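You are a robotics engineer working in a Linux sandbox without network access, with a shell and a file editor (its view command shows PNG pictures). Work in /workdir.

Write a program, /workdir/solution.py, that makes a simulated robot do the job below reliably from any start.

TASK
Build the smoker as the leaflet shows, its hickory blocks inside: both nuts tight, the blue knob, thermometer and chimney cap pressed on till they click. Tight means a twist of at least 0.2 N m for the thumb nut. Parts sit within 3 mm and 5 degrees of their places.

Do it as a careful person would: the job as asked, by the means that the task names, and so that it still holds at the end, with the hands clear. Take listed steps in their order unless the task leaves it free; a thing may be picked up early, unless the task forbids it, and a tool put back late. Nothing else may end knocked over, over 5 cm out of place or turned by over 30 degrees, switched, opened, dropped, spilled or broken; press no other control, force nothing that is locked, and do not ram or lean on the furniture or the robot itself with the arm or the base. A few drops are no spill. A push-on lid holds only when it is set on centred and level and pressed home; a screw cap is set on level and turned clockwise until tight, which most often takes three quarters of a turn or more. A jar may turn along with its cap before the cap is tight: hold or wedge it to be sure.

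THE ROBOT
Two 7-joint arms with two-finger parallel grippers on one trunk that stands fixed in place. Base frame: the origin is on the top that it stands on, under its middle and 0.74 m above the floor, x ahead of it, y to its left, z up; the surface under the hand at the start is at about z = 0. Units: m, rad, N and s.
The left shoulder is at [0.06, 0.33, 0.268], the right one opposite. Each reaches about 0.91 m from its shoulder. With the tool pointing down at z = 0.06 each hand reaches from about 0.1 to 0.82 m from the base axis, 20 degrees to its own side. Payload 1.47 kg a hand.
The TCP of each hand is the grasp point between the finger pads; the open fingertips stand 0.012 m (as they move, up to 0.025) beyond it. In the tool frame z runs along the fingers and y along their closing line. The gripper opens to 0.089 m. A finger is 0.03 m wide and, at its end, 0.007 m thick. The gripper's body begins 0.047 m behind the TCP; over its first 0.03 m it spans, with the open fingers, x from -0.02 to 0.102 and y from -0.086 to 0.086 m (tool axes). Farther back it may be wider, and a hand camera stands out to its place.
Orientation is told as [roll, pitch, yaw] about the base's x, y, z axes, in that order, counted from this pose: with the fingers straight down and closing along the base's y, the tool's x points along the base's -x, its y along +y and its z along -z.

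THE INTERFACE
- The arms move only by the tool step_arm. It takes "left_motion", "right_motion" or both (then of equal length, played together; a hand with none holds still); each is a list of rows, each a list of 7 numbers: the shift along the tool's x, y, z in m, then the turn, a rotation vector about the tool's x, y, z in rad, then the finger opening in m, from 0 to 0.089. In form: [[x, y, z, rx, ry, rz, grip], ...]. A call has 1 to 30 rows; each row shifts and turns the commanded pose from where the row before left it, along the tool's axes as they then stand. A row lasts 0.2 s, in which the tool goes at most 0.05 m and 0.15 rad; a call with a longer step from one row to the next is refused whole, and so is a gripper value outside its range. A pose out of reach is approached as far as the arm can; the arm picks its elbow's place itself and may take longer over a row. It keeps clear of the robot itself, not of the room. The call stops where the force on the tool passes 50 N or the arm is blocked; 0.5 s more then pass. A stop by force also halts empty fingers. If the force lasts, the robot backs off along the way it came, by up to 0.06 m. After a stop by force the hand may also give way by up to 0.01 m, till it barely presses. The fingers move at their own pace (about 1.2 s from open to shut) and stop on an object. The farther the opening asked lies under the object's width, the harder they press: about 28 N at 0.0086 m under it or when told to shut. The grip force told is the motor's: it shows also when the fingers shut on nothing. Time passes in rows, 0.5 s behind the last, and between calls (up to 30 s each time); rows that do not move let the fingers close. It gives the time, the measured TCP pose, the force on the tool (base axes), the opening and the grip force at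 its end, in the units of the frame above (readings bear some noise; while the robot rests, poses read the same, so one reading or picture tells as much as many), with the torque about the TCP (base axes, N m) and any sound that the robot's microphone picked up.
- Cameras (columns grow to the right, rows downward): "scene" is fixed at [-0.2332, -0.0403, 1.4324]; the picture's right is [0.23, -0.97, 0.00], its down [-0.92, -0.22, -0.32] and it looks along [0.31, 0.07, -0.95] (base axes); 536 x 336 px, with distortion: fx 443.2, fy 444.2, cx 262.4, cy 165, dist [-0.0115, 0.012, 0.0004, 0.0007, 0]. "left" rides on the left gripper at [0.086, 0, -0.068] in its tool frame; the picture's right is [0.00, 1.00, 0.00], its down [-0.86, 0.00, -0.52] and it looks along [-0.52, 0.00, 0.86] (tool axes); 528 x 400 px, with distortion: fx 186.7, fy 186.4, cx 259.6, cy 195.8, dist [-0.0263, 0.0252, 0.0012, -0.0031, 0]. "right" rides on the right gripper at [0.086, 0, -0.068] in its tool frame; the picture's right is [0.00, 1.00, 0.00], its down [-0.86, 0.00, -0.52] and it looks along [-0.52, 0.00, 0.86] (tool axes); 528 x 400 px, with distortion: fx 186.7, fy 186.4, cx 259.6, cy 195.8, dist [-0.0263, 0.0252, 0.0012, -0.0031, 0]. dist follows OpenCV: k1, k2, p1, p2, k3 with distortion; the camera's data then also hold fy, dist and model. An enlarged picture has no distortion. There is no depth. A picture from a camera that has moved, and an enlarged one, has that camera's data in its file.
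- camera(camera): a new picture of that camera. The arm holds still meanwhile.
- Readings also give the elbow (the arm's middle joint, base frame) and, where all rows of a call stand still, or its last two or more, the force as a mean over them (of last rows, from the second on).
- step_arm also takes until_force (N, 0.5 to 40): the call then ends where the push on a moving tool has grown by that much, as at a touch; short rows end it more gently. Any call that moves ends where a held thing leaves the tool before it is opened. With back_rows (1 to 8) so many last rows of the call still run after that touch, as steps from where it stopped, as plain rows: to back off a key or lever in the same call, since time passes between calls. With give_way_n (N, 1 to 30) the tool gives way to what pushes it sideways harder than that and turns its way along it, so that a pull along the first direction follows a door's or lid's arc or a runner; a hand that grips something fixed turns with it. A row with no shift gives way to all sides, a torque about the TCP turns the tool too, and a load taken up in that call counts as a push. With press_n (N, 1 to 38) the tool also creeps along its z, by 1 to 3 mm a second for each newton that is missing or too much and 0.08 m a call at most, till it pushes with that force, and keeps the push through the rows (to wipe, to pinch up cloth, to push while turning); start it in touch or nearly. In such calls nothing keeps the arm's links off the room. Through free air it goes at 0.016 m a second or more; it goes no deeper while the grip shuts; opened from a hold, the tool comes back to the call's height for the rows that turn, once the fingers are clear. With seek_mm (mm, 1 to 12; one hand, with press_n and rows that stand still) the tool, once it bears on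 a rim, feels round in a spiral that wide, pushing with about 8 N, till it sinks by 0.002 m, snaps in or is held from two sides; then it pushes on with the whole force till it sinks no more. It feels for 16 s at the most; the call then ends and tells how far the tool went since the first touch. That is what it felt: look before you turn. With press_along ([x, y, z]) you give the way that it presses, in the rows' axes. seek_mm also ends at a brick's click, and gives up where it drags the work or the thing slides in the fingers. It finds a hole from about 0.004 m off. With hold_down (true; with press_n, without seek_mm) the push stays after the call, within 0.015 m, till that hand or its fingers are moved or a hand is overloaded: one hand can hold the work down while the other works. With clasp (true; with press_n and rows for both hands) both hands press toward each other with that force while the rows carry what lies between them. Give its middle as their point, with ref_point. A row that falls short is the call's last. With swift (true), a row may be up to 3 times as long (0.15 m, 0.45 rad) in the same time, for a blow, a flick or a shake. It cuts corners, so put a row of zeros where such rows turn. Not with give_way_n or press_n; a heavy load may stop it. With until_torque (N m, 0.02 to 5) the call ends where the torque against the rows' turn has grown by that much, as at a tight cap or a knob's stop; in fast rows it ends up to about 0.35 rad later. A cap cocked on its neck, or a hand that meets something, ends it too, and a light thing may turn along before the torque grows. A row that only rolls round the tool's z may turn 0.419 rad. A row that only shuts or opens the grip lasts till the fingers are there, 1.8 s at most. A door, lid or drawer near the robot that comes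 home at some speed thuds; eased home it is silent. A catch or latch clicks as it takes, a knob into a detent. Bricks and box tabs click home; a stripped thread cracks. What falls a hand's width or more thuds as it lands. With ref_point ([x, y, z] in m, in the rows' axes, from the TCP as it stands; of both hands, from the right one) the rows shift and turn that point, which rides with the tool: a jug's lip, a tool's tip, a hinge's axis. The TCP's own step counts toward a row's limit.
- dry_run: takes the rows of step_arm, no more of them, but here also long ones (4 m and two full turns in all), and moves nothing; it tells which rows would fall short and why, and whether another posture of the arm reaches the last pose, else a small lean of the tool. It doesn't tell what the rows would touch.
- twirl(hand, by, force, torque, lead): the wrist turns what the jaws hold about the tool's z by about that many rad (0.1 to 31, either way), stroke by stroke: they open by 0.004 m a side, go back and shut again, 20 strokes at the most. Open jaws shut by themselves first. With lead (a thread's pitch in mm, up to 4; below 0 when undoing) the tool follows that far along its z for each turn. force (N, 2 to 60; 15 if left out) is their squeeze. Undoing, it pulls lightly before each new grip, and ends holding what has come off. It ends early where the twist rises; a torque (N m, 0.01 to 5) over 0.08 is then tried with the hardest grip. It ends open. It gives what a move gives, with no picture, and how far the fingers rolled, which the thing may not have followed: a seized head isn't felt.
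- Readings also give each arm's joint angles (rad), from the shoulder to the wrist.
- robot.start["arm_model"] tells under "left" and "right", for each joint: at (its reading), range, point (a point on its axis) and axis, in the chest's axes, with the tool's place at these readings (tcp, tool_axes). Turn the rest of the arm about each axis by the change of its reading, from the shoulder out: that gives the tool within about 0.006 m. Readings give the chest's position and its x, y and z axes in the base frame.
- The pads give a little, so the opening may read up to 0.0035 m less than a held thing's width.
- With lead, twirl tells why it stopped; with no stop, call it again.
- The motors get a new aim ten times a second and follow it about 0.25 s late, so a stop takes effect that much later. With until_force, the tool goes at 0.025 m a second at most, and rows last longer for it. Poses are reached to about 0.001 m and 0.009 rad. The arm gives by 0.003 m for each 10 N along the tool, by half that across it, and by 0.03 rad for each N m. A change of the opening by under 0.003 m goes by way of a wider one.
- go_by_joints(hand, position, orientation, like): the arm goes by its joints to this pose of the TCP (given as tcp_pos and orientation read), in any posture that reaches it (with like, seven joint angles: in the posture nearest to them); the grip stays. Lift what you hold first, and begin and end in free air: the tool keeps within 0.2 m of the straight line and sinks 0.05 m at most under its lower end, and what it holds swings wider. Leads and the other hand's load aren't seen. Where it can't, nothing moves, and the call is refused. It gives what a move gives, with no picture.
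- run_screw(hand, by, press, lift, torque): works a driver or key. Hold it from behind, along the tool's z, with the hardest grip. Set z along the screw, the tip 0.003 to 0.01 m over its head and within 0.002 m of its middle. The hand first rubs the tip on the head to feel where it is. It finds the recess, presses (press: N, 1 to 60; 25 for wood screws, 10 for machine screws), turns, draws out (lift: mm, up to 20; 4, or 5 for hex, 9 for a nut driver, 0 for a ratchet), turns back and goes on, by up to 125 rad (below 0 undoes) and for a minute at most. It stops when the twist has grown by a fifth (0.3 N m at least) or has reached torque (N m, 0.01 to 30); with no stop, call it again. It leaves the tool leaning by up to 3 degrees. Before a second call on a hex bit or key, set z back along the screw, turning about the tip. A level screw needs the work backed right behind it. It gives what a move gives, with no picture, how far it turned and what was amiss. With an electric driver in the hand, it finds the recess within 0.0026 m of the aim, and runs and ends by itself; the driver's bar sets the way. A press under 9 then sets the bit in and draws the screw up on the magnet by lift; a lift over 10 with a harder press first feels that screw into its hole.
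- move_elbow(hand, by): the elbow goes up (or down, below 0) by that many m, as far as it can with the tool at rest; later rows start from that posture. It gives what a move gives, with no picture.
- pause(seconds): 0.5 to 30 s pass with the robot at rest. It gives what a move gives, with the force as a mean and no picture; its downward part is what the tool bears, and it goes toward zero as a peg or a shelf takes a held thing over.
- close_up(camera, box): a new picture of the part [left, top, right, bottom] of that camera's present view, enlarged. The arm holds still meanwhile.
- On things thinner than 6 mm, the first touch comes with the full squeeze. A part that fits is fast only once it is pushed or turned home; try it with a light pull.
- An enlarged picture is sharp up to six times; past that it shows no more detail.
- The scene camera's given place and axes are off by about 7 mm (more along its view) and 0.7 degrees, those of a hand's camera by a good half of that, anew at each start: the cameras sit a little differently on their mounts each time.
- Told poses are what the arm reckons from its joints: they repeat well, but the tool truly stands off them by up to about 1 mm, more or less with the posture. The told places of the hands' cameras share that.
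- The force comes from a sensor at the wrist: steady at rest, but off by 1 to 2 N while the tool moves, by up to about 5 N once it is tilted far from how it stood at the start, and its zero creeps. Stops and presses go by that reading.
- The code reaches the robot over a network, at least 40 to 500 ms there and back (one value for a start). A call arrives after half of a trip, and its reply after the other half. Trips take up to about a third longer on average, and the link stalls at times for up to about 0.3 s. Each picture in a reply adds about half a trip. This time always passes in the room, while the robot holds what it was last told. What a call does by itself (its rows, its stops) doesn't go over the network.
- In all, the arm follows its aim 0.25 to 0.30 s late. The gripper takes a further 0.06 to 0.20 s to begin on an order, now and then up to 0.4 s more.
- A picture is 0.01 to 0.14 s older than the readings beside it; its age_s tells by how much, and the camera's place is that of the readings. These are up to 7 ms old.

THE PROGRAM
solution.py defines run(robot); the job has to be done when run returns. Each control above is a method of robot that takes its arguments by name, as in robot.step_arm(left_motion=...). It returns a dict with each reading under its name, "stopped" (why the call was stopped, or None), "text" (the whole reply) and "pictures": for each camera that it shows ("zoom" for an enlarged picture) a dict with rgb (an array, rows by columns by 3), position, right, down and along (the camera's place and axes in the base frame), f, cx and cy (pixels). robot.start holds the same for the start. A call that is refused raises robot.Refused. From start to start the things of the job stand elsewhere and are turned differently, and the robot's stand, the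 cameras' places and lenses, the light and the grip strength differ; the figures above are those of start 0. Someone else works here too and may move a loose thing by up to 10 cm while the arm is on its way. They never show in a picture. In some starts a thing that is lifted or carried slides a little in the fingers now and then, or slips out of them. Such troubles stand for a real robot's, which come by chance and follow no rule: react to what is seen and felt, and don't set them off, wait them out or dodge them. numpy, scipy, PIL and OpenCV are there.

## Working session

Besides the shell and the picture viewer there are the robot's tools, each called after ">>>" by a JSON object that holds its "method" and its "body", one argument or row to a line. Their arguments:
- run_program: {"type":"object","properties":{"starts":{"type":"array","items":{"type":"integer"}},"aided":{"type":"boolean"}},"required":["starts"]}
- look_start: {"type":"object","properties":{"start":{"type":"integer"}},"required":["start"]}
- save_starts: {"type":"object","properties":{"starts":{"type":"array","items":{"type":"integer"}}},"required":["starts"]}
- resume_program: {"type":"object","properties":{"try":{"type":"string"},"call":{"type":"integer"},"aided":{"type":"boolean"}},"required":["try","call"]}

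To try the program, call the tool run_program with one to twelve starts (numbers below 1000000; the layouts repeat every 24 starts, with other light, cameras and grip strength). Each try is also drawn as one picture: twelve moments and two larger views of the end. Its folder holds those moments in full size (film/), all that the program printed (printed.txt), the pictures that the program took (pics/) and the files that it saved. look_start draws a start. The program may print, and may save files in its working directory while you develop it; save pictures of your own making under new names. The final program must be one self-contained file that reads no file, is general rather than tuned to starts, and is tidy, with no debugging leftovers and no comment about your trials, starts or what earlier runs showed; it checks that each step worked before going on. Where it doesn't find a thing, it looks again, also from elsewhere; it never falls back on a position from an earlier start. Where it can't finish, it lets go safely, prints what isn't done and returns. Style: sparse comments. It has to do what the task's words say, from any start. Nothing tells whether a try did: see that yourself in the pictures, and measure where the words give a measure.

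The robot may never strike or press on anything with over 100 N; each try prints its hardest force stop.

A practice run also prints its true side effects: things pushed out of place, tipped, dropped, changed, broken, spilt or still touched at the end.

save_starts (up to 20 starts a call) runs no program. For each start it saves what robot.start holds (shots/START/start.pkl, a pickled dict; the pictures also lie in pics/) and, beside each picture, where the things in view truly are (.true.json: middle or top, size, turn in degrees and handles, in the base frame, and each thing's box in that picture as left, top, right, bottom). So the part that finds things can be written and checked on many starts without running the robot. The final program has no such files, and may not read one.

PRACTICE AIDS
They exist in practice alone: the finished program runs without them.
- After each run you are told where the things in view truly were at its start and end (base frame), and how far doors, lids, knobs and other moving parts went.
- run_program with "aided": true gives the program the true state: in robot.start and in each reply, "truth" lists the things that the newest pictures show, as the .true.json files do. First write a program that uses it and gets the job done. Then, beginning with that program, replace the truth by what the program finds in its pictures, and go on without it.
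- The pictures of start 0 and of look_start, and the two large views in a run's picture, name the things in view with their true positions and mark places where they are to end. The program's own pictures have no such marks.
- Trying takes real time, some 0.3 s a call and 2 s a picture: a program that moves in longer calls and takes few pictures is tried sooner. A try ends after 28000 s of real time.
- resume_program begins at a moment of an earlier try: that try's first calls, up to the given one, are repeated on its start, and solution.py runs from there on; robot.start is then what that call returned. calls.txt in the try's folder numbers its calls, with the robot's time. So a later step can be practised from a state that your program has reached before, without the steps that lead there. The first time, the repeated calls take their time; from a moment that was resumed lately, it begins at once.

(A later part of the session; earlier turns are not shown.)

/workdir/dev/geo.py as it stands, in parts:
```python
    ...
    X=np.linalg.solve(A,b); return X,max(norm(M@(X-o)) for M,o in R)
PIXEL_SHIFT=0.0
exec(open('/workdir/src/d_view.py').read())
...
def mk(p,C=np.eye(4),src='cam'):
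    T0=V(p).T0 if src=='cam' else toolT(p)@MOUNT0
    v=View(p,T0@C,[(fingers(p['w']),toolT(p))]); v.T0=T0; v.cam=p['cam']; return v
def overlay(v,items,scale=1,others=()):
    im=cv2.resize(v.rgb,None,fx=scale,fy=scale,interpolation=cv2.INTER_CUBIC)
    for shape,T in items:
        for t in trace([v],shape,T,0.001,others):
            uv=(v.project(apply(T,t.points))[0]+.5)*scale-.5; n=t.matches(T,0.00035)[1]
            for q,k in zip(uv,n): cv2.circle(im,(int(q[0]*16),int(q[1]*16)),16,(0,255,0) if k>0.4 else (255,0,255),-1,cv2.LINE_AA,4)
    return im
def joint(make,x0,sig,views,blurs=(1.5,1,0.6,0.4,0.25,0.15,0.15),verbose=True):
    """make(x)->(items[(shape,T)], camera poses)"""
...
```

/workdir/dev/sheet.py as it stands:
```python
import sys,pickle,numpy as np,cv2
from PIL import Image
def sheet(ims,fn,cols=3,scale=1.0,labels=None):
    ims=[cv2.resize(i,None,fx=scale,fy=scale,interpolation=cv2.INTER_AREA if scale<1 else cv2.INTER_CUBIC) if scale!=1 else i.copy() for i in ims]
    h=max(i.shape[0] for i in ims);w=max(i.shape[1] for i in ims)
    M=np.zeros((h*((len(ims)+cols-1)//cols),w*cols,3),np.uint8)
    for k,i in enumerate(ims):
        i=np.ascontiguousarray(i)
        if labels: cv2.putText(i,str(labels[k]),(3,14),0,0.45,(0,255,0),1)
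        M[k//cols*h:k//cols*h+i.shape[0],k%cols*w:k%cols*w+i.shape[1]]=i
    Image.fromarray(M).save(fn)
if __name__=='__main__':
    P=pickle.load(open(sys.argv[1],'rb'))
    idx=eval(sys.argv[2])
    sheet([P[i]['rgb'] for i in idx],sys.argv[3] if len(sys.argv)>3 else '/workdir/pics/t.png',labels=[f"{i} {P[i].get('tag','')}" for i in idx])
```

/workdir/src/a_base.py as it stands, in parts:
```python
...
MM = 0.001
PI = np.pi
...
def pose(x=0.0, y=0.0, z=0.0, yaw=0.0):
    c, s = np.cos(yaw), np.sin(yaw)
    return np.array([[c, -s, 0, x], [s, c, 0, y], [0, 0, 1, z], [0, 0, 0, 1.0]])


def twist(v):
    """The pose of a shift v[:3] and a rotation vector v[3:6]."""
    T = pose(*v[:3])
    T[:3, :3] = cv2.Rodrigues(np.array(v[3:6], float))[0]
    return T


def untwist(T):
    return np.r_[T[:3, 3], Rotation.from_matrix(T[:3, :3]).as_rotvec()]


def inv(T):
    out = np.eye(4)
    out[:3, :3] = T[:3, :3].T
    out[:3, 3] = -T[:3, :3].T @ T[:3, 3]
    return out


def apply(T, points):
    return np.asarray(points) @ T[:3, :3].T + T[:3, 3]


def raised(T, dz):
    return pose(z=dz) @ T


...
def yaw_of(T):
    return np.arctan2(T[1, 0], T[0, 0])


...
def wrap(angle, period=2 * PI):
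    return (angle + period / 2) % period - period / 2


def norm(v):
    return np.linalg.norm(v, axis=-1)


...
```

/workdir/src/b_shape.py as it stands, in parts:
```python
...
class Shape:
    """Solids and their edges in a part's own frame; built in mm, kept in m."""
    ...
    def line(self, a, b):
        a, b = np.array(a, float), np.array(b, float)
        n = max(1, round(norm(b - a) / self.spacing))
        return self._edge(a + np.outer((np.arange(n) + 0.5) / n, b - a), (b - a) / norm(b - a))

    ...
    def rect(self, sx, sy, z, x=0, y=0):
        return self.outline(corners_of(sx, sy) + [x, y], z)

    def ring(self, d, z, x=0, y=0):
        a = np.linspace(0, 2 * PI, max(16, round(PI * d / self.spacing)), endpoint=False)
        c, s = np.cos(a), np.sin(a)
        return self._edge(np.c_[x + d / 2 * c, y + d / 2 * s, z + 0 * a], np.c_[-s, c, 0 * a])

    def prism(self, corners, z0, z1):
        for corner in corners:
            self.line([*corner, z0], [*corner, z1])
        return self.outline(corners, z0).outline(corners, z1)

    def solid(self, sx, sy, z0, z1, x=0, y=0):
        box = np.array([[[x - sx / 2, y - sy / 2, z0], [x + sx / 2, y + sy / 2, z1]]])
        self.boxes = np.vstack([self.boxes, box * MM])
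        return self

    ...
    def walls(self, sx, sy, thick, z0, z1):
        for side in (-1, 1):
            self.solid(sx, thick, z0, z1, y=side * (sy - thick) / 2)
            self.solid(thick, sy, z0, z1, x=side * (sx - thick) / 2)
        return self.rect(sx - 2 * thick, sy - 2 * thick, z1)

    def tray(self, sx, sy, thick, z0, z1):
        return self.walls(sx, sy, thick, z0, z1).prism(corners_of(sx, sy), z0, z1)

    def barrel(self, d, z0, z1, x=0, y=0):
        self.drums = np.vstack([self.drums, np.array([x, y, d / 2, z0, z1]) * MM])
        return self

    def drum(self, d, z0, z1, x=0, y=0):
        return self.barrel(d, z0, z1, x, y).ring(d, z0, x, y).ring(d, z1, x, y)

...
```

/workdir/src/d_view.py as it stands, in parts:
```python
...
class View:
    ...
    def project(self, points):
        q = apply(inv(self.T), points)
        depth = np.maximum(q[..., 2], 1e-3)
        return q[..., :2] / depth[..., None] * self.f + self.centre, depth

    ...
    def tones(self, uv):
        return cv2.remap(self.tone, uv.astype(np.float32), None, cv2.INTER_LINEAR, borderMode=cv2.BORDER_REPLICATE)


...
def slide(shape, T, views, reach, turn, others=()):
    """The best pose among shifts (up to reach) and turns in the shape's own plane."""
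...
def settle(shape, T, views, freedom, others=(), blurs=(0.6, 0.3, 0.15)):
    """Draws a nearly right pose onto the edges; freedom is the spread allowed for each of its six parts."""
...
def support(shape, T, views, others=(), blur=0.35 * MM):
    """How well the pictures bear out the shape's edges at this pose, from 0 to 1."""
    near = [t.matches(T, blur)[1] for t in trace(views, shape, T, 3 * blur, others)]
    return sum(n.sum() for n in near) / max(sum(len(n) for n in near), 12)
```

View /workdir/pics/t.png

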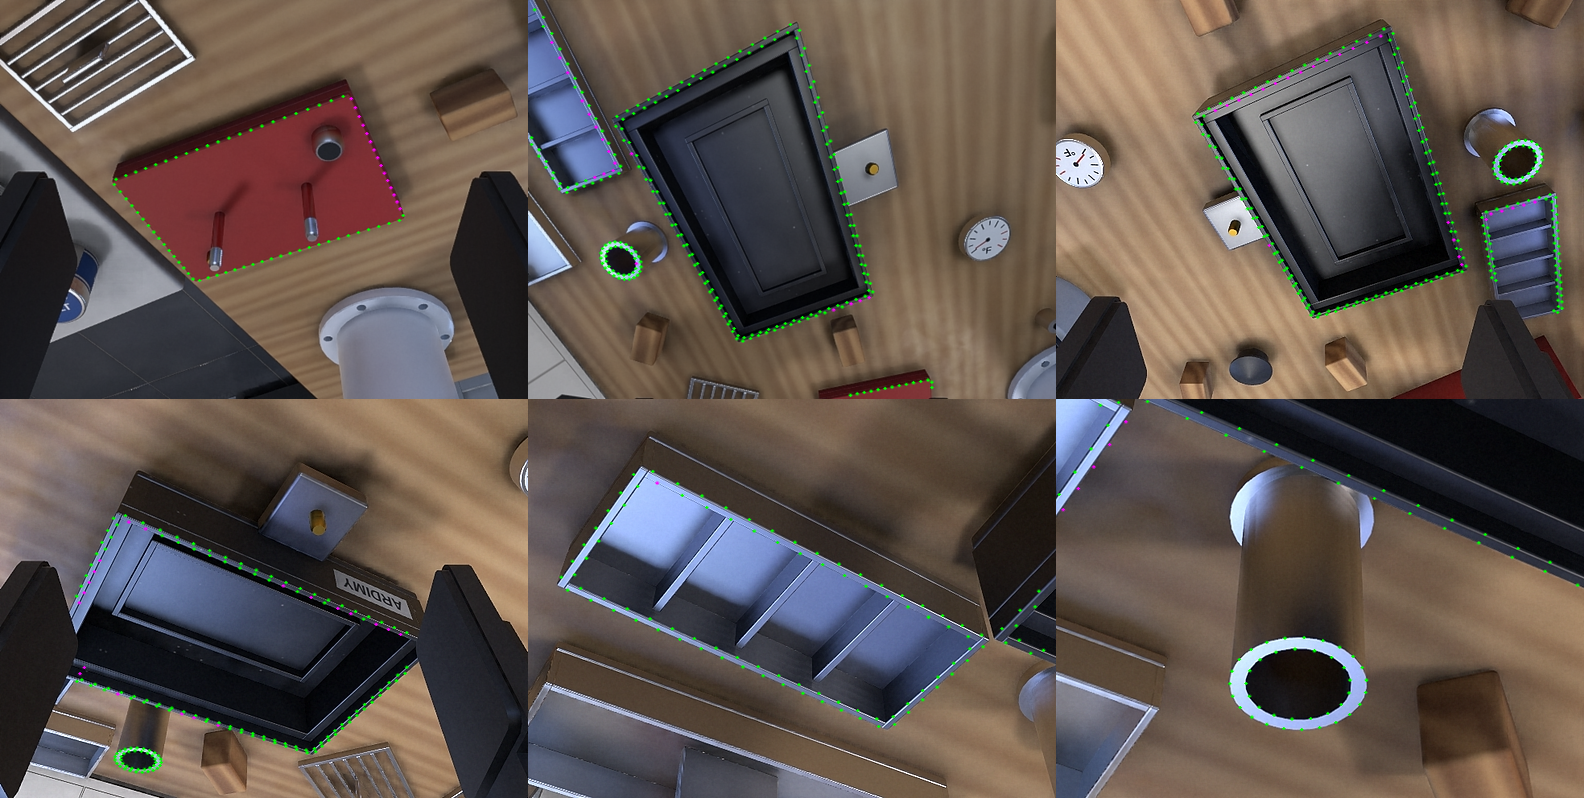

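```bash
cd /workdir && sed -i 's/^PIXEL_SHIFT=0.0/PIXEL_SHIFT=0.5/' dev/geo.py && cat > dev/tomo.py <<'E'
exec(open('/workdir/dev/geo.py').read())
P=pickle.load(open('runs/007_start0/p.pkl','rb'));Q=pickle.load(open('runs/006_start0/p.pkl','rb'))
xc=pickle.load(open('dev/cal0_cam.pkl','rb')); C=dict(left=twist(xc[:6]*MM),right=twist(xc[6:12]*MM))
def vw(ps): return [mk(p,C[p['cam']]) for p in ps]
def tomo(vs,T,axis,span,urng,zrng,res=0.2):
    us=np.arange(*urng,res);zs=np.arange(zrng[1],zrng[0],-res);U,Z=np.meshgrid(us,zs)
    acc=np.zeros(U.shape)
    for v in vs:
        prof=0;ok=0
        for a in np.linspace(*span,25):
            G=np.stack([U*0+a,U,Z] if axis=='x' else [U,U*0+a,Z],-1)*MM
            uv=v.project(apply(T,G))[0]; m=((uv>0)&(uv<v.size)).all(-1)
            prof=prof+v.tones(uv)/25; ok=ok+m/25
        g=np.sqrt((np.gradient(prof,axis=0)**2+np.gradient(prof,axis=1)**2).sum(-1))/res
        acc+=g/(g+0.25)*(ok>0.9)
    im=np.dstack([np.clip(acc/acc.max(),0,1)**1.5*255]*3).astype(np.uint8)
    k=max(1,int(520/max(im.shape[1],im.shape[0]*1.3))); im=cv2.resize(im,None,fx=k,fy=k)
    for u in range(int(np.ceil(urng[0]/5))*5,urng[1],5):
        x=int((u-urng[0])/res*k); cv2.line(im,(x,0),(x,5),(255,255,0)); 
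        if u%10==0: cv2.putText(im,str(u),(x-8,16),0,.35,(255,255,0))
        for z in range(int(np.ceil(zrng[0]/5))*5,zrng[1],5):
            y=int((zrng[1]-z)/res*k); cv2.circle(im,(x,y),0,(255,0,0),2)
            if z%10==0: cv2.putText(im,str(z),(0,y+4),0,.35,(255,255,0))
    return im
E
cat > t.py <<'E'
exec(open('/workdir/dev/tomo.py').read())
F=pose(xc[12]*MM,xc[13]*MM,0,-PI/2+xc[14]*MM)
vs=vw([P[i] for i in (18,20,21,23,25,26,28,30,31,39,41,43,45)]+[Q[i] for i in (5,6,7)])
ims=[tomo(vs,F,'x',(-55,55),(15,70),(-3,52),.15),tomo(vs,F,'y',(-25,25),(45,98),(-3,52),.15)]
vs=vw([P[i] for i in (18,19,24,28,29,39,41,43,45)]+[Q[i] for i in (5,6,7)])
ims+=[tomo(vs,F,'y',(-102,-92),(-26,26),(-3,35),.1)]
vs=vw(P[47:55]); B=pose(.355,-.289,0,np.radians(12)); s=Shape(5).tray(172,117,3,0,70)
B=settle(s,slide(s,B,vs,.003,.02),vs,np.array([2,2,0,0,0,20])*MM); print(untwist(B)*1000,support(s,B,vs))
ims+=[tomo(vs,B,'x',(-70,70),(35,70),(35,75),.1),tomo(vs,B,'y',(-22,22),(60,100),(15,60),.12),tomo(vs,B,'y',(-22,22),(-100,-60),(15,60),.12)]
sheet(ims,'pics/t.png')
E
time python3 t.py
```

```text
[ 354.74 -289.84   -0.      0.      0.    204.02] 0.7879240620972263
real	0m23.130s
user	0m18.915s
sys	0m3.246s
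```

View /workdir/pics/t.png

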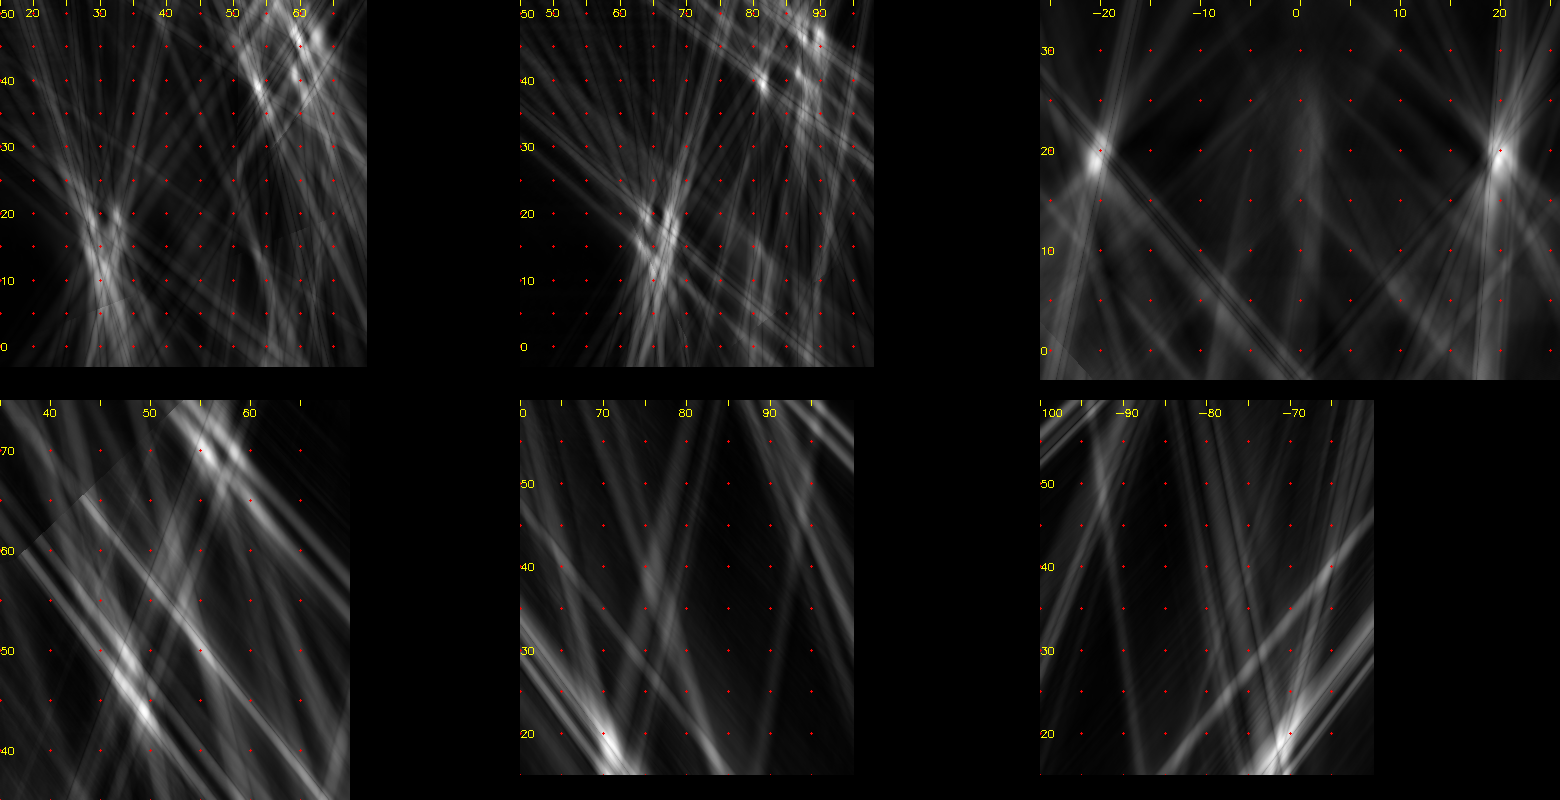

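```bash
cd /workdir && cat >> dev/tomo.py <<'E'
def fitpart(name,vs,T0,build,dims,sd=2.0,yaw=20,reach=0.004,blurs=(1.2,.8,.5,.3,.2,.15),show=2,fixed=(),free=0.15):
    keys=list(dims); n=len(keys)
    s=build(**dims); T0=slide(s,T0,vs,reach,yaw*MM)
    base=[v.T.copy() for v in vs]
    def make(x):
        return [(build(**dict(zip(keys,x[:n]))),T0@pose(x[n]*MM,x[n+1]*MM,0,x[n+2]*MM))],[pose(*x[n+3+3*i:n+6+3*i]*MM)@b for i,b in enumerate(base)]
    x,e=joint(make,np.r_[list(dims.values()),np.zeros(3+3*len(vs))],np.r_[[0.01 if k in fixed else sd for k in keys],2,2,yaw+1e-3,[free]*(3*len(vs))],vs,blurs=blurs)
    items,_=make(x)
    print(name,{k:round(float(v),1) for k,v in zip(keys,x)},untwist(items[0][1])*1000)
    return [overlay(v,items) for v in ([vs[i] for i in show] if not isinstance(show,int) else vs[:show])]
E
cat > t.py <<'E'
exec(open('/workdir/dev/tomo.py').read())
F=pose(xc[12]*MM,xc[13]*MM,0,-PI/2+xc[14]*MM); ims=[]
def fire(lz,lx,ly,gz,gx,gy,gt,fz,tz,tw,ty,py,pz,pd,bz,t):
    s=Shape(9).tray(180,125,t,bz,47).walls(180,125,(180-lx)/2,bz,lz).rect(180-2*t,125-2*t,lz).tray(gx+2*gt,gy+2*gt,gt,fz,gz).solid(180,125,bz,fz)
    s.spacing=4; return s.box(tw,ty,8,tz,y=-62.5-ty/2).drum(pd,tz,pz,y=py)
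ims+=fitpart('fire',vw([P[i] for i in (29,19,18,20,21,23,24,25,26,30,31,39,41,43,45)]+[Q[i] for i in (6,7)]),F,fire,dict(lz=39,lx=163,ly=108,gz=20,gx=128,gy=58,gt=3.5,fz=15,tz=19.5,tw=40,ty=43,py=-87,pz=31,pd=8,bz=8,t=3),blurs=(.8,.5,.3,.2,.15))
L=pose(xc[22]*MM,xc[23]*MM,0,xc[24]*MM)
def lid(h,sx,sd,tz,td,cx,cy,cd,cz,ci,ct,px,py,pd,pz):
    s=Shape(8).box(180,125,0,h); s.spacing=2
    for k in(-1,1): s.barrel(sd,h,tz,x=k*sx).ring(td,65,x=k*sx)
    return s.barrel(cd,h,cz-3,cx,cy).ring(ct,cz,cx,cy).ring(ci,cz,cx,cy).drum(pd,h,pz,px,py)
vs=vw([P[i] for i in(7,8,1,2,0,3,4,5,6)])
for nm,z,uv in(('stud',65,[(247,156),(273,266)]),('stub',30,[(182,119)]),('peg',27,[(322,268)])):
    for q in uv:
        o,d=V(P[0],C['left']).ray(np.array(q)+.5); print(nm,apply(inv(L),o+d[0]*(z*MM-o[2])/d[0,2])*1000)
ims+=fitpart('lid',vs,L,lid,dict(h=18,sx=35,sd=8,tz=62,td=5,cx=65,cy=37,cd=20,cz=30,ci=14,ct=18,px=-62,py=-36,pd=8,pz=27))
def grate(h,t,p,rd,rz,fl,ft):
    s=Shape(6).tray(80,108,t,0,h).box(ft,fl,h,24)
    for k in range(-2,3):
        for j in(-1,1): s.line([k*p+j*rd/2,-50,rz],[k*p+j*rd/2,50,rz])
    return s
ims+=fitpart('grate',vw([P[i] for i in(10,9,11)]),pose(.463,.228,0,np.radians(-38)),grate,dict(h=4,t=4,p=12.5,rd=3,rz=2,fl=30,ft=3),show=1)
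def wood(t,p,dz,dt,fz):
    s=Shape(6).tray(124,54,t,0,18).rect(124-2*t,54-2*t,fz)
    for k in(-1,0,1): s.box(dt,54-2*t,fz,dz,x=k*p)
    return s
ims+=fitpart('wood',vw([Q[i] for i in(9,8,10)]),pose(.419,-.1056,0,-1.649),wood,dict(t=3,p=30,dz=15,dt=2,fz=3),show=1)
def drip(t,h,fz,fl,ft): return Shape(5).tray(162,56,t,0,h).rect(162-2*t,56-2*t,fz).box(fl,ft,fz,29)
ims+=fitpart('drip',vw([Q[i] for i in(13,12,11)]),pose(.513,-.075,0,-PI/2),drip,dict(t=3,h=14,fz=3,fl=36,ft=4),show=1)
def pipe(do,di,fz): return Shape(2).drum(do,fz,55).ring(di,55).drum(36,0,fz)
fitpart('pipe',vw([Q[i] for i in(19,18,17)]),pose(.419,.012),pipe,dict(do=29,di=22,fz=3),yaw=0)
def nut(d,di): return Shape(2).barrel(d*.95,0,15).prism(np.array([[np.cos(a),np.sin(a)] for a in np.arange(10)*PI/5])*d/2,0,15).ring(di,15)
ims+=fitpart('nut',vw([P[i] for i in(13,12,14)]),pose(.544,.339,0,0),nut,dict(d=27,di=9),yaw=320,show=1)
fitpart('spacer',vw([P[38]]),pose(.063,.15),lambda d,di:Shape(2).drum(d,0,20).ring(di,20),dict(d=18,di=9),yaw=0)
ims+=fitpart('block',vw(P[15:18]),pose(.281,.172,0,np.radians(176)),lambda a,b,h:Shape(2).box(a,b,0,h),dict(a=24,b=44,h=28),show=[2])
sheet(ims,'pics/t.png')
E
time python3 t.py
```

```text
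support 0.718 rms mm 0.198
fire {'lz': 40.2, 'lx': 162.1, 'ly': 108.0, 'gz': 19.9, 'gx': 127.6, 'gy': 57.5, 'gt': 3.5, 'fz': 14.3, 'tz': 19.7, 'tw': 40.5, 'ty': 43.0, 'py': -88.2, 'pz': 31.3, 'pd': 7.1, 'bz': 10.4, 't': 2.7} [  310.1     23.99     0.      -0.      -0.   -1572.75]
stud [34.56 -0.87 65.  ]
stud [-34.92   0.03  65.  ]
stub [64.49 36.   30.  ]
peg [-60.46 -36.96  27.  ]
support 0.782 rms mm 0.169
lid {'h': 17.8, 'sx': 35.1, 'sd': 7.9, 'tz': 62.0, 'td': 6.0, 'cx': 64.1, 'cy': 36.0, 'cd': 20.8, 'cz': 33.1, 'ci': 14.8, 'ct': 15.1, 'px': -60.1, 'py': -36.3, 'pd': 6.5, 'pz': 26.6} [  281.61   331.98     0.      -0.      -0.   -1689.75]
support 0.711 rms mm 0.135
grate {'h': 3.9, 't': 3.9, 'p': 12.1, 'rd': -0.0, 'rz': 2.0, 'fl': 31.0, 'ft': 4.1} [ 463.11  227.06    0.      0.      0.   -669.83]
support 0.695 rms mm 0.120
wood {'t': 2.8, 'p': 30.3, 'dz': 13.8, 'dt': 2.5, 'fz': 4.2} [  419.27  -105.25     0.      -0.      -0.   -1649.21]
support 0.721 rms mm 0.136
drip {'t': 2.8, 'h': 17.2, 'fz': 3.8, 'fl': 39.2, 'ft': 3.6} [  512.77   -75.86     0.      -0.      -0.   -1571.64]
support 0.798 rms mm 0.049
pipe {'do': 28.9, 'di': 22.3, 'fz': 4.0} [418.71  11.66   0.     0.     0.    -0.  ]
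support 0.623 rms mm 0.058
nut {'d': 27.1, 'di': 8.6} [ 543.91  338.13    0.      0.      0.   -294.99]
support 0.824 rms mm 0.042
spacer {'d': 18.0, 'di': 8.9} [ 62.9  149.68   0.     0.     0.    -0.  ]
support 0.565 rms mm 0.096
block {'a': 23.7, 'b': 43.3, 'h': 26.0} [ 280.7   170.68    0.      0.      0.   3076.01]
real	0m49.581s
user	0m50.265s
sys	0m0.239s
```

View /workdir/pics/t.png

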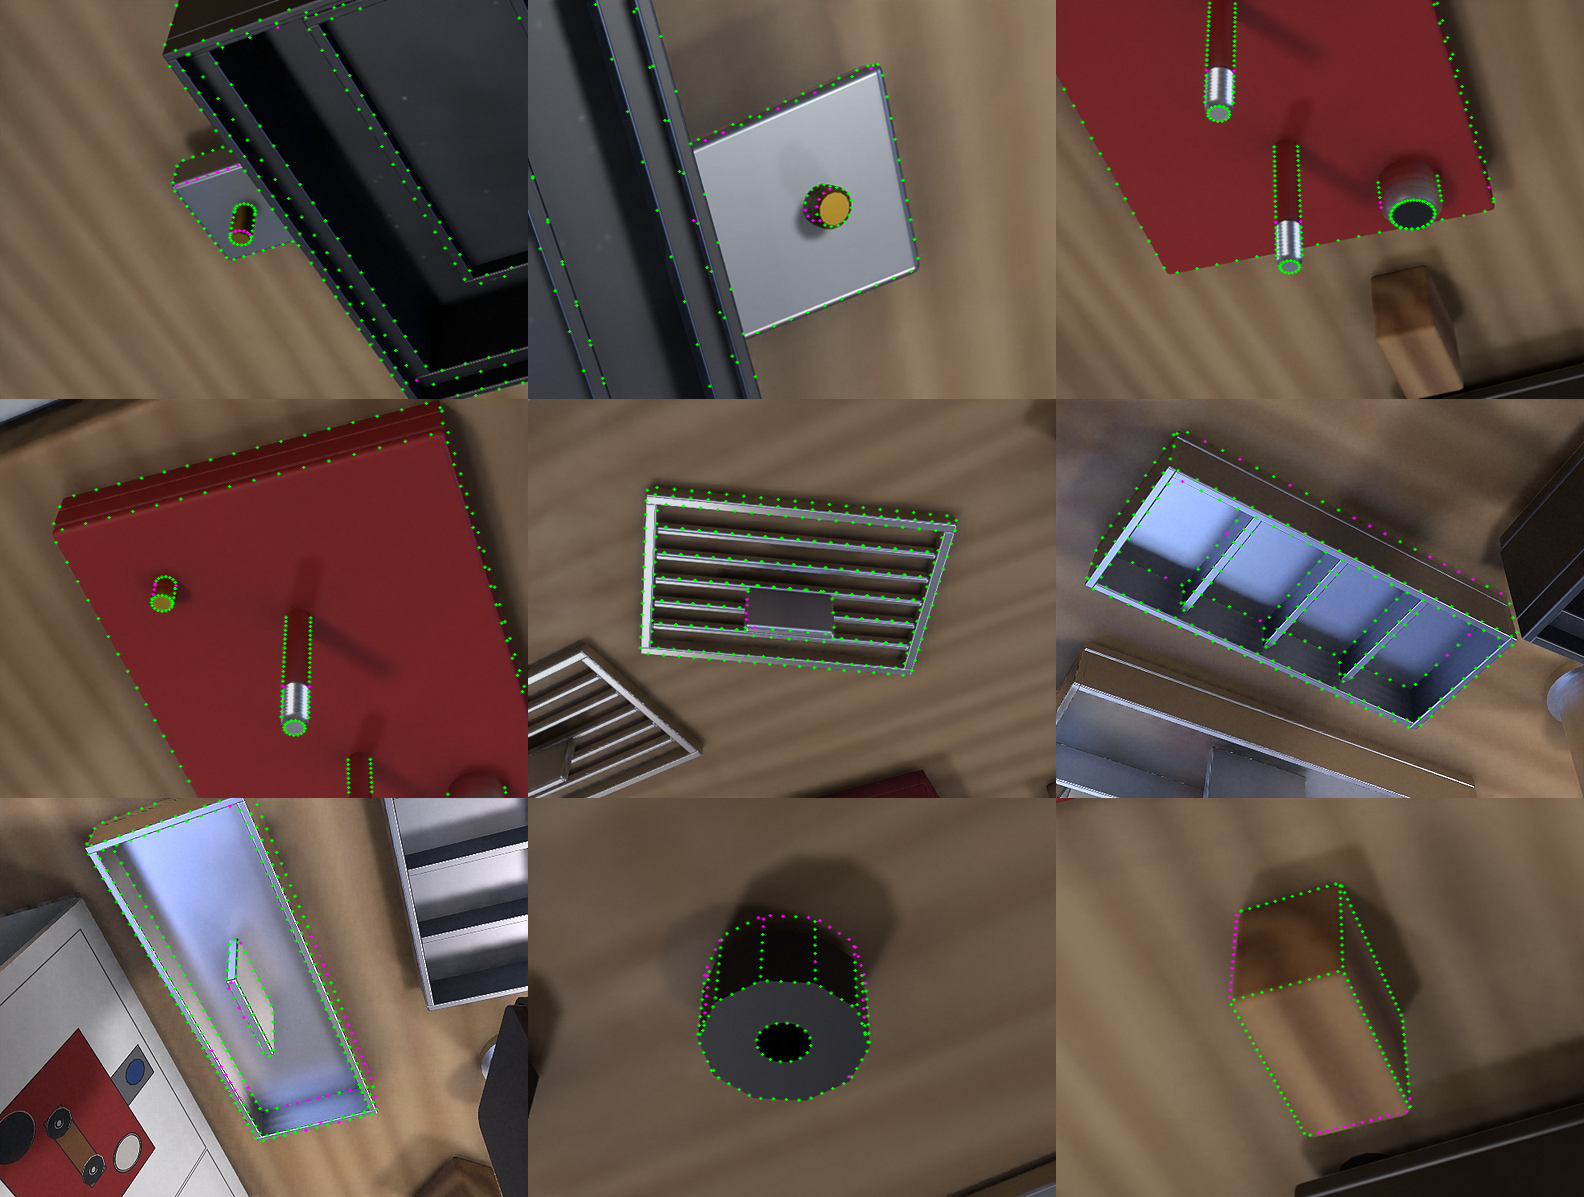

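```bash
cd /workdir
cat > dev/lib1.py <<'E'
import pickle,time
exec(open('/workdir/src/a_base.py').read())
DOWN=np.diag([-1.,1,-1,1])
def hand(x,y,z,yaw): return pose(x,y,z,yaw)@DOWN
class Arm:
    def __init__(s,robot,side,pics):
        s.robot,s.side=robot,side; s.base=np.array(robot.start['arm_model'][side]['point'][0][:2]); s.take(robot.start); s.grip=0.089; s.pics=pics
    def take(s,r):
        s.r=r; s.T=pose(*r[s.side+'_tcp_pos']); s.T[:3,:3]=Rotation.from_euler('xyz',r[s.side+'_orientation']).as_matrix(); s.T=s.T@DOWN; s.w=r[s.side+'_grip_width']
    def az(s,p): return np.arctan2(p[1]-s.base[1],p[0]-s.base[0])
    def wrist(s,T): return wrap(yaw_of(T)-s.az(T[:3,3]))
    def move(s,Ts,**kw):
        rows=[];A=s.T
        for B in Ts:
            d=untwist(inv(A)@B); n=int(max(norm(d[:3])/0.049,norm(d[3:])/0.148))+1
            for k in range(n):
                rows.append([*(twist(d*k/n)[:3,:3].T@d[:3]/n),*(d[3:]/n),s.grip])
            A=B
        for k in range(0,len(rows),30):
            s.take(s.robot.step_arm(**{s.side+'_motion':np.array(rows[k:k+30]).tolist()},**kw))
        e=untwist(inv(A)@s.T)*1000
        if norm(e[:3])>2 or s.r['stopped'] or abs(s.r[s.side+'_joint angles'][2])>0.7: print(s.side,A[:3,3].round(2),e.round(1),s.r['stopped'],s.r[s.side+'_joint angles'],[l for l in s.r['text'].split('\n') if not l.startswith(('left','right','chest','time'))])
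    def travel(s,T):
        a,b=s.T[:3,3],T[:3,3]; w0,w1=s.wrist(s.T),s.wrist(T); az0,az1=s.az(a),s.az(b)
        def at(u):
            p=a+(b-a)*u; r=max(norm(p[:2]-s.base),min(0.26,norm(a[:2]-s.base)*(1-u)+norm(b[:2]-s.base)*u)); az=az0+(az1-az0)*u
            return hand(s.base[0]+r*np.cos(az),s.base[1]+r*np.sin(az),p[2],az+w0+(w1-w0)*u+PI)
        for n in range(1,200):
            Ts=[at(u) for u in np.linspace(0,1,n+1)]; d=np.array([untwist(inv(A)@B) for A,B in zip(Ts,Ts[1:])])
            if norm(d[:,:3]).max()<0.048 and norm(d[:,3:]).max()<0.145: break
        s.move(Ts[1:-1]+[T])
    def zoom(s,box,tag):
        P=dict(s.robot.close_up(camera=s.side,box=[int(b) for b in box])['pictures']['zoom']); P.update(tag=tag,cam=s.side,tool=(s.T[:3,3].copy(),s.T[:3,:3].copy()),w=s.w); s.pics.append(P); return P
    def zoom_at(s,pts,tag,margin=6):
        q=apply(inv(s.T@twist(np.array([86.5,0,-68,-425.5,-425.5,1528.5])/1000)),pts); uv=q[:,:2]/q[:,2:]*187+[260,196]
        c=(uv.max(0)+uv.min(0))/2; h=(uv.max(0)-uv.min(0))/2+margin; h=np.clip(max(h[1],h[0]/1.32),33.5,199)*np.array([1.32,1]); c=np.clip(c,h,[528,400]-h)
        return s.zoom([*(c-h),*(c+h)],tag)
    def eye(s,x,y,z,yaw): s.travel(hand(x+0.0865*np.cos(yaw),y+0.0865*np.sin(yaw),z-0.068,yaw))
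def cube(c,sx,sy,sz): return np.array([[i*sx,j*sy,k*sz] for i in(-.5,.5) for j in(-.5,.5) for k in(-.5,.5)])+c
E
cat > solution.py <<'E'
exec(open('/workdir/dev/lib1.py').read())
def run(robot):
    t=time.time(); pics=[]
    L,R=Arm(robot,'left',pics),Arm(robot,'right',pics)
    tr={x['name']:x for x in robot.start['truth']}
    def calib(A):
        n='smoker firebox' if norm(tr['smoker firebox']['centre'][:2]-A.base)<0.62 else 'smoker body'
        c=np.array(tr[n]['centre'])
        for w in (-2.3,-0.8,0.8,2.3):
            yaw=A.az(c)+w+PI; p=c[:2]-0.02*np.array([np.cos(yaw),np.sin(yaw)])
            A.travel(hand(*p,0.2,yaw)); A.zoom_at(apply(pose(*c,np.radians(tr[n]['yaw'])),cube([0,0,0],*tr[n]['size'])),'cal '+n)
        A.grip=0.03; A.move([raised(A.T,0.1)]); A.move([A.T]); A.zoom([200,190,320,281],'fingers'); A.grip=0.089
    L.eye(0.18,0.62,0.38,PI)
    for x,y in((0.55,0.08),(0.55,-0.14),(0.55,-0.36),(0.38,-0.36),(0.38,-0.14),(0.38,0.08),(0.22,0.12),(0.22,-0.08)):
        R.eye(x,y,0.38,PI); R.zoom([108,0,412,230],'survey')
    calib(R); R.travel(hand(0.2,-0.6,0.33,2.0))
    for x,y in((0.18,0.62),(0.38,0.74),(0.55,0.74),(0.55,0.52),(0.38,0.52),(0.38,0.3),(0.55,0.3)):
        L.eye(x,y,0.38,PI); L.zoom([108,0,412,230],'survey')
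    calib(L)
    pickle.dump(dict(pics=pics,truth0=robot.start['truth'],truth=robot.camera(camera='scene')['truth']),open('p.pkl','wb')); print(time.time()-t)
E
```

```text
(no output)
```

>>> {"method": "run_program", "body": {
  "starts": [24,25,26],
  "aided": true
}}

```text
start 24: the program ran to its end; ended at 72 s after 56 calls; force stops 0; side effects: none; picture: runs/008_start24/film.png
truly, at the start (base frame, m): smoker firebox middle [0.288, 0.025, 0.024], turned -90.0 degrees; wood pan middle [0.419, -0.105, 0.009], turned -94.0 degrees; hickory block middle [0.281, 0.172, 0.014], turned 176.0 degrees; hickory block middle [0.24, -0.163, 0.014], turned -173.0 degrees; hickory block middle [0.086, -0.135, 0.014], turned 155.0 degrees; hickory block middle [0.468, 0.096, 0.014], turned -44.0 degrees; smoker body middle [0.355, -0.289, 0.035], turned 12.0 degrees; drip pan middle [0.513, -0.075, 0.015], turned -90.0 degrees; half grate middle [0.437, 0.366, 0.012], turned -178.0 degrees; half grate middle [0.463, 0.228, 0.012], turned -38.0 degrees; smoker lid middle [0.282, 0.332, 0.033], turned -97.0 degrees; handle spacer middle [0.083, 0.226, 0.01], turned 60.0 degrees; handle spacer middle [0.063, 0.15, 0.01], turned 124.0 degrees; wooden handle bar middle [0.623, -0.21, 0.006], turned 131.0 degrees; chimney pipe middle [0.419, 0.013, 0.028], turned -25.0 degrees; thumb nut middle [0.544, 0.339, 0.008], turned -179.0 degrees
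truly, at the end (base frame, m): smoker firebox middle [0.288, 0.025, 0.024], turned -90.0 degrees; wood pan middle [0.419, -0.105, 0.009], turned -94.0 degrees; hickory block middle [0.281, 0.172, 0.014], turned 176.0 degrees; hickory block middle [0.24, -0.163, 0.014], turned -173.0 degrees; hickory block middle [0.086, -0.135, 0.014], turned 155.0 degrees; hickory block middle [0.468, 0.096, 0.014], turned -44.0 degrees; smoker body middle [0.355, -0.289, 0.035], turned 12.0 degrees; drip pan middle [0.513, -0.075, 0.015], turned -90.0 degrees; half grate middle [0.437, 0.366, 0.012], turned -178.0 degrees; half grate middle [0.463, 0.228, 0.012], turned -38.0 degrees; smoker lid middle [0.282, 0.332, 0.033], turned -97.0 degrees; handle spacer middle [0.083, 0.226, 0.01], turned 60.0 degrees; handle spacer middle [0.063, 0.15, 0.01], turned 124.0 degrees; wooden handle bar middle [0.623, -0.21, 0.006], turned 131.0 degrees; chimney pipe middle [0.419, 0.013, 0.028], turned -25.0 degrees; thumb nut middle [0.544, 0.339, 0.008], turned -179.0 degrees
left [0.29 0.74 0.31] [ 0.4 -1.2 -0.2 -2.  -9.  -3.6] None [0.014, -0.038, -1.045, 1.819, -0.04, 1.347, -1.019] []
left [0.46 0.74 0.31] [-0.3  1.6 -0.6 -0.   7.   3.6] None [-0.145, 0.469, -0.894, 1.351, 0.367, 1.487, -1.016] []
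left [0.46 0.52 0.31] [-0.4 -0.3 -0.7  2.   2.   3.6] None [0.414, -0.171, -0.787, 1.925, -0.126, 1.337, -0.34] []
left [0.27 0.03 0.2 ] [-1.5 -1.3  2.1 -5.  -5.  -7.3] None [1.143, -0.305, -0.161, 2.438, -0.066, 1.005, -2.196] []
74.74932599067688

start 25: the program ran to its end; ended at 82 s after 56 calls; force stops 0; side effects: none; picture: runs/008_start25/film.png
truly, at the start (base frame, m): smoker firebox middle [0.238, 0.175, 0.024], turned -90.0 degrees; wood pan middle [0.379, 0.098, 0.009], turned -85.0 degrees; hickory block middle [0.116, -0.053, 0.014], turned 71.0 degrees; hickory block middle [0.112, 0.016, 0.014], turned -24.0 degrees; hickory block middle [0.283, 0.008, 0.014], turned -90.0 degrees; hickory block middle [0.098, 0.157, 0.014], turned -158.0 degrees; smoker body middle [0.406, -0.136, 0.035], turned -157.0 degrees; drip pan middle [0.463, 0.084, 0.015], turned -95.0 degrees; half grate middle [0.391, 0.573, 0.012], turned 166.0 degrees; half grate middle [0.427, 0.413, 0.012], turned -84.0 degrees; smoker lid middle [0.22, 0.47, 0.033], turned -90.0 degrees; handle spacer middle [0.004, 0.227, 0.01], turned -38.0 degrees; handle spacer middle [0.309, 0.542, 0.01], turned -62.0 degrees; wooden handle bar middle [0.243, -0.137, 0.006], turned -82.0 degrees; thumb nut middle [0.312, 0.315, 0.008], turned 2.0 degrees; thumb nut middle [0.435, 0.218, 0.008], turned 55.0 degrees
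truly, at the end (base frame, m): smoker firebox middle [0.238, 0.175, 0.024], turned -90.0 degrees; wood pan middle [0.379, 0.098, 0.009], turned -85.0 degrees; hickory block middle [0.116, -0.053, 0.014], turned 71.0 degrees; hickory block middle [0.112, 0.016, 0.014], turned -24.0 degrees; hickory block middle [0.283, 0.008, 0.014], turned -90.0 degrees; hickory block middle [0.098, 0.157, 0.014], turned -158.0 degrees; smoker body middle [0.406, -0.136, 0.035], turned -157.0 degrees; drip pan middle [0.463, 0.084, 0.015], turned -95.0 degrees; half grate middle [0.391, 0.573, 0.012], turned 166.0 degrees; half grate middle [0.427, 0.413, 0.012], turned -84.0 degrees; smoker lid middle [0.22, 0.47, 0.033], turned -90.0 degrees; handle spacer middle [0.004, 0.227, 0.01], turned -38.0 degrees; handle spacer middle [0.309, 0.542, 0.01], turned -62.0 degrees; wooden handle bar middle [0.243, -0.137, 0.006], turned -82.0 degrees; thumb nut middle [0.312, 0.315, 0.008], turned 2.0 degrees; thumb nut middle [0.435, 0.218, 0.008], turned 55.0 degrees
left [0.09 0.62 0.31] [-0.2 -0.2  0.7  0.   5.  -1.6] None [-0.164, -1.096, -0.742, 2.307, -0.653, 1.745, -0.698] []
right [ 0.46 -0.36  0.31] [-0.1 -1.7 -2.1 -5.  -3.   1.6] None [0.559, -0.3, -0.539, 2.053, -0.161, 1.354, 0.075] []
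right [ 0.29 -0.14  0.31] [-0.9  1.5 -1.6  5.  -3.   3.6] None [0.611, -0.62, 0.047, 2.344, 0.035, 1.415, 0.648] []
right [0.26 0.18 0.2 ] [-0.8 -0.6 -0.9  0.   0.  -2.7] None [0.59, 0.365, 0.714, 1.751, -0.262, 1.124, 0.951] []
right [0.23 0.19 0.2 ] [-0.1  1.   0.6 -4.  -5.  -1.7] None [0.452, 0.457, 0.962, 1.738, -0.412, 1.162, -0.501] []
right [0.22 0.17 0.2 ] [ 0.2 -0.3 -0.6 -5.   0.  -0.7] None [0.141, 0.572, 1.34, 1.852, -0.597, 1.204, -1.857] []
right [0.22 0.17 0.3 ] [-0.9  0.1  1.7 -2.   3.   4. ] None [0.134, 0.497, 1.419, 1.635, -0.489, 1.436, -1.927] []
right [0.22 0.17 0.3 ] [ 0.1  0.2 -0.2  0.   0.   0. ] None [0.134, 0.496, 1.419, 1.635, -0.489, 1.436, -1.927] []
right [ 0.2  -0.6   0.33] [-0.2  0.5 -1.2  0.   0.  -2. ] None [-2.758, 1.164, 2.381, 2.203, -0.726, 1.878, 0.899] []
left [0.09 0.62 0.31] [ 0.  -0.3 -0.5 -4.  -3.  -5.6] None [-0.164, -1.084, -0.742, 2.3, -0.651, 1.751, -0.695] []
left [0.29 0.74 0.31] [ 1.5  2.4  0.   5.  -7.   3.6] None [0.63, -0.518, -1.363, 1.808, -0.517, 1.466, -0.648] []
left [0.46 0.74 0.31] [ 0.2  0.6 -0.1 -0.   5.   3.6] None [1.534, -0.648, -1.892, 1.325, -0.607, 1.576, -0.443] []
left [0.46 0.52 0.31] [-1.  -0.9 -0.8  2.   2.   0.6] None [0.956, -0.405, -1.18, 1.911, -0.38, 1.403, -0.129] []
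left [0.29 0.52 0.31] [ 0.5  0.3 -0.2 -0.   5.   0.4] None [0.461, -0.951, -0.717, 2.304, -0.567, 1.634, -0.051] []
80.57073211669922

start 26: the program ran to its end; ended at 76 s after 56 calls; force stops 0; side effects: none; picture: runs/008_start26/film.png
truly, at the start (base frame, m): smoker firebox middle [0.276, 0.104, 0.024], turned -91.0 degrees; wood pan middle [0.411, 0.046, 0.009], turned -88.0 degrees; hickory block middle [0.124, -0.187, 0.014], turned -140.0 degrees; hickory block middle [0.3, -0.222, 0.014], turned -145.0 degrees; hickory block middle [0.339, -0.111, 0.014], turned -169.0 degrees; hickory block middle [0.319, -0.028, 0.014], turned -77.0 degrees; smoker body middle [0.49, -0.196, 0.035], turned -169.0 degrees; drip pan middle [0.513, 0.024, 0.015], turned -85.0 degrees; half grate middle [0.446, 0.463, 0.012], turned -95.0 degrees; half grate middle [0.489, 0.355, 0.012], turned 93.0 degrees; smoker lid middle [0.249, 0.411, 0.033], turned -83.0 degrees; handle spacer middle [0.259, -0.039, 0.01], turned -87.0 degrees; handle spacer middle [0.374, 0.227, 0.01], turned 145.0 degrees; wooden handle bar middle [0.138, 0.047, 0.006], turned 81.0 degrees; chimney pipe middle [0.43, 0.209, 0.028], turned -32.0 degrees; thumb nut middle [0.453, 0.149, 0.008], turned 121.0 degrees
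truly, at the end (base frame, m): smoker firebox middle [0.276, 0.104, 0.024], turned -91.0 degrees; wood pan middle [0.411, 0.046, 0.009], turned -88.0 degrees; hickory block middle [0.124, -0.187, 0.014], turned -140.0 degrees; hickory block middle [0.3, -0.222, 0.014], turned -145.0 degrees; hickory block middle [0.339, -0.111, 0.014], turned -169.0 degrees; hickory block middle [0.319, -0.028, 0.014], turned -77.0 degrees; smoker body middle [0.49, -0.196, 0.035], turned -169.0 degrees; drip pan middle [0.513, 0.024, 0.015], turned -85.0 degrees; half grate middle [0.446, 0.463, 0.012], turned -95.0 degrees; half grate middle [0.489, 0.355, 0.012], turned 93.0 degrees; smoker lid middle [0.249, 0.411, 0.033], turned -83.0 degrees; handle spacer middle [0.259, -0.039, 0.01], turned -87.0 degrees; handle spacer middle [0.374, 0.227, 0.01], turned 145.0 degrees; wooden handle bar middle [0.138, 0.047, 0.006], turned 81.0 degrees; chimney pipe middle [0.43, 0.209, 0.028], turned -32.0 degrees; thumb nut middle [0.453, 0.149, 0.008], turned 121.0 degrees
left [0.09 0.62 0.31] [-0.7 -0.3 -1.5 -5.  -2.  -1.6] None [-0.258, -1.014, -0.719, 2.307, -0.597, 1.695, -0.77] []
right [0.27 0.12 0.2 ] [-0.6 -0.3 -0.6  0.   3.  -5.6] None [0.374, 0.168, 0.803, 1.977, -0.136, 1.049, -0.677] []
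right [0.26 0.1  0.2 ] [ 0.  -0.   0.5 -2.  -0.   5.4] None [0.236, 0.058, 0.918, 2.084, -0.052, 1.023, -2.224] []
right [0.26 0.1  0.3 ] [ 0.1  0.4 -1.   4.   3.  -2. ] None [0.229, -0.035, 0.897, 1.855, 0.03, 1.311, -2.286] []
right [0.26 0.1  0.3 ] [-0.1  0.3  0.7  0.  -1.   0. ] None [0.229, -0.037, 0.897, 1.859, 0.031, 1.307, -2.288] []
right [ 0.2  -0.6   0.33] [-1.1  1.4  3.   2.   2.  -2. ] None [-1.367, -0.618, 0.194, 2.295, 0.113, 1.454, -0.082] []
left [0.09 0.62 0.31] [ 0.5  0.2  0.   5.   3.  -1.6] None [-0.264, -1.023, -0.714, 2.32, -0.6, 1.682, -0.766] []
left [0.29 0.74 0.31] [-0.2  0.8  0.  -4.  -4.   1.6] None [0.527, -0.3, -1.407, 1.819, -0.302, 1.388, -0.815] []
left [0.46 0.74 0.31] [ 1.1  1.1 -0.4  1.   0.   1.6] None [1.578, -0.597, -1.986, 1.323, -0.541, 1.553, -0.475] []
left [0.46 0.52 0.31] [-0.8 -0.8  0.9  4.   0.   0.4] None [0.819, -0.302, -1.108, 1.922, -0.279, 1.365, -0.211] []
77.81974720954895
```

```bash
cd /workdir; ls runs
```

```text
003_start0
004_start0
005_start0
006_start0
007_start0
008_start24
008_start25
008_start26
```

```bash
cd /workdir
cat > t.py <<'E'
exec(open('/workdir/dev/geo.py').read())
ims=[]
for s,idx in((24,(2,4,6)),(25,(6,7,13)),(26,(1,9,12))):
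    P=pickle.load(open(f'runs/008_start{s}/p.pkl','rb'))['pics']
    ims+=[P[i]['rgb'] for i in idx]
sheet(ims,'pics/t.png')
E
python3 t.py
```

```text
(no output)
```

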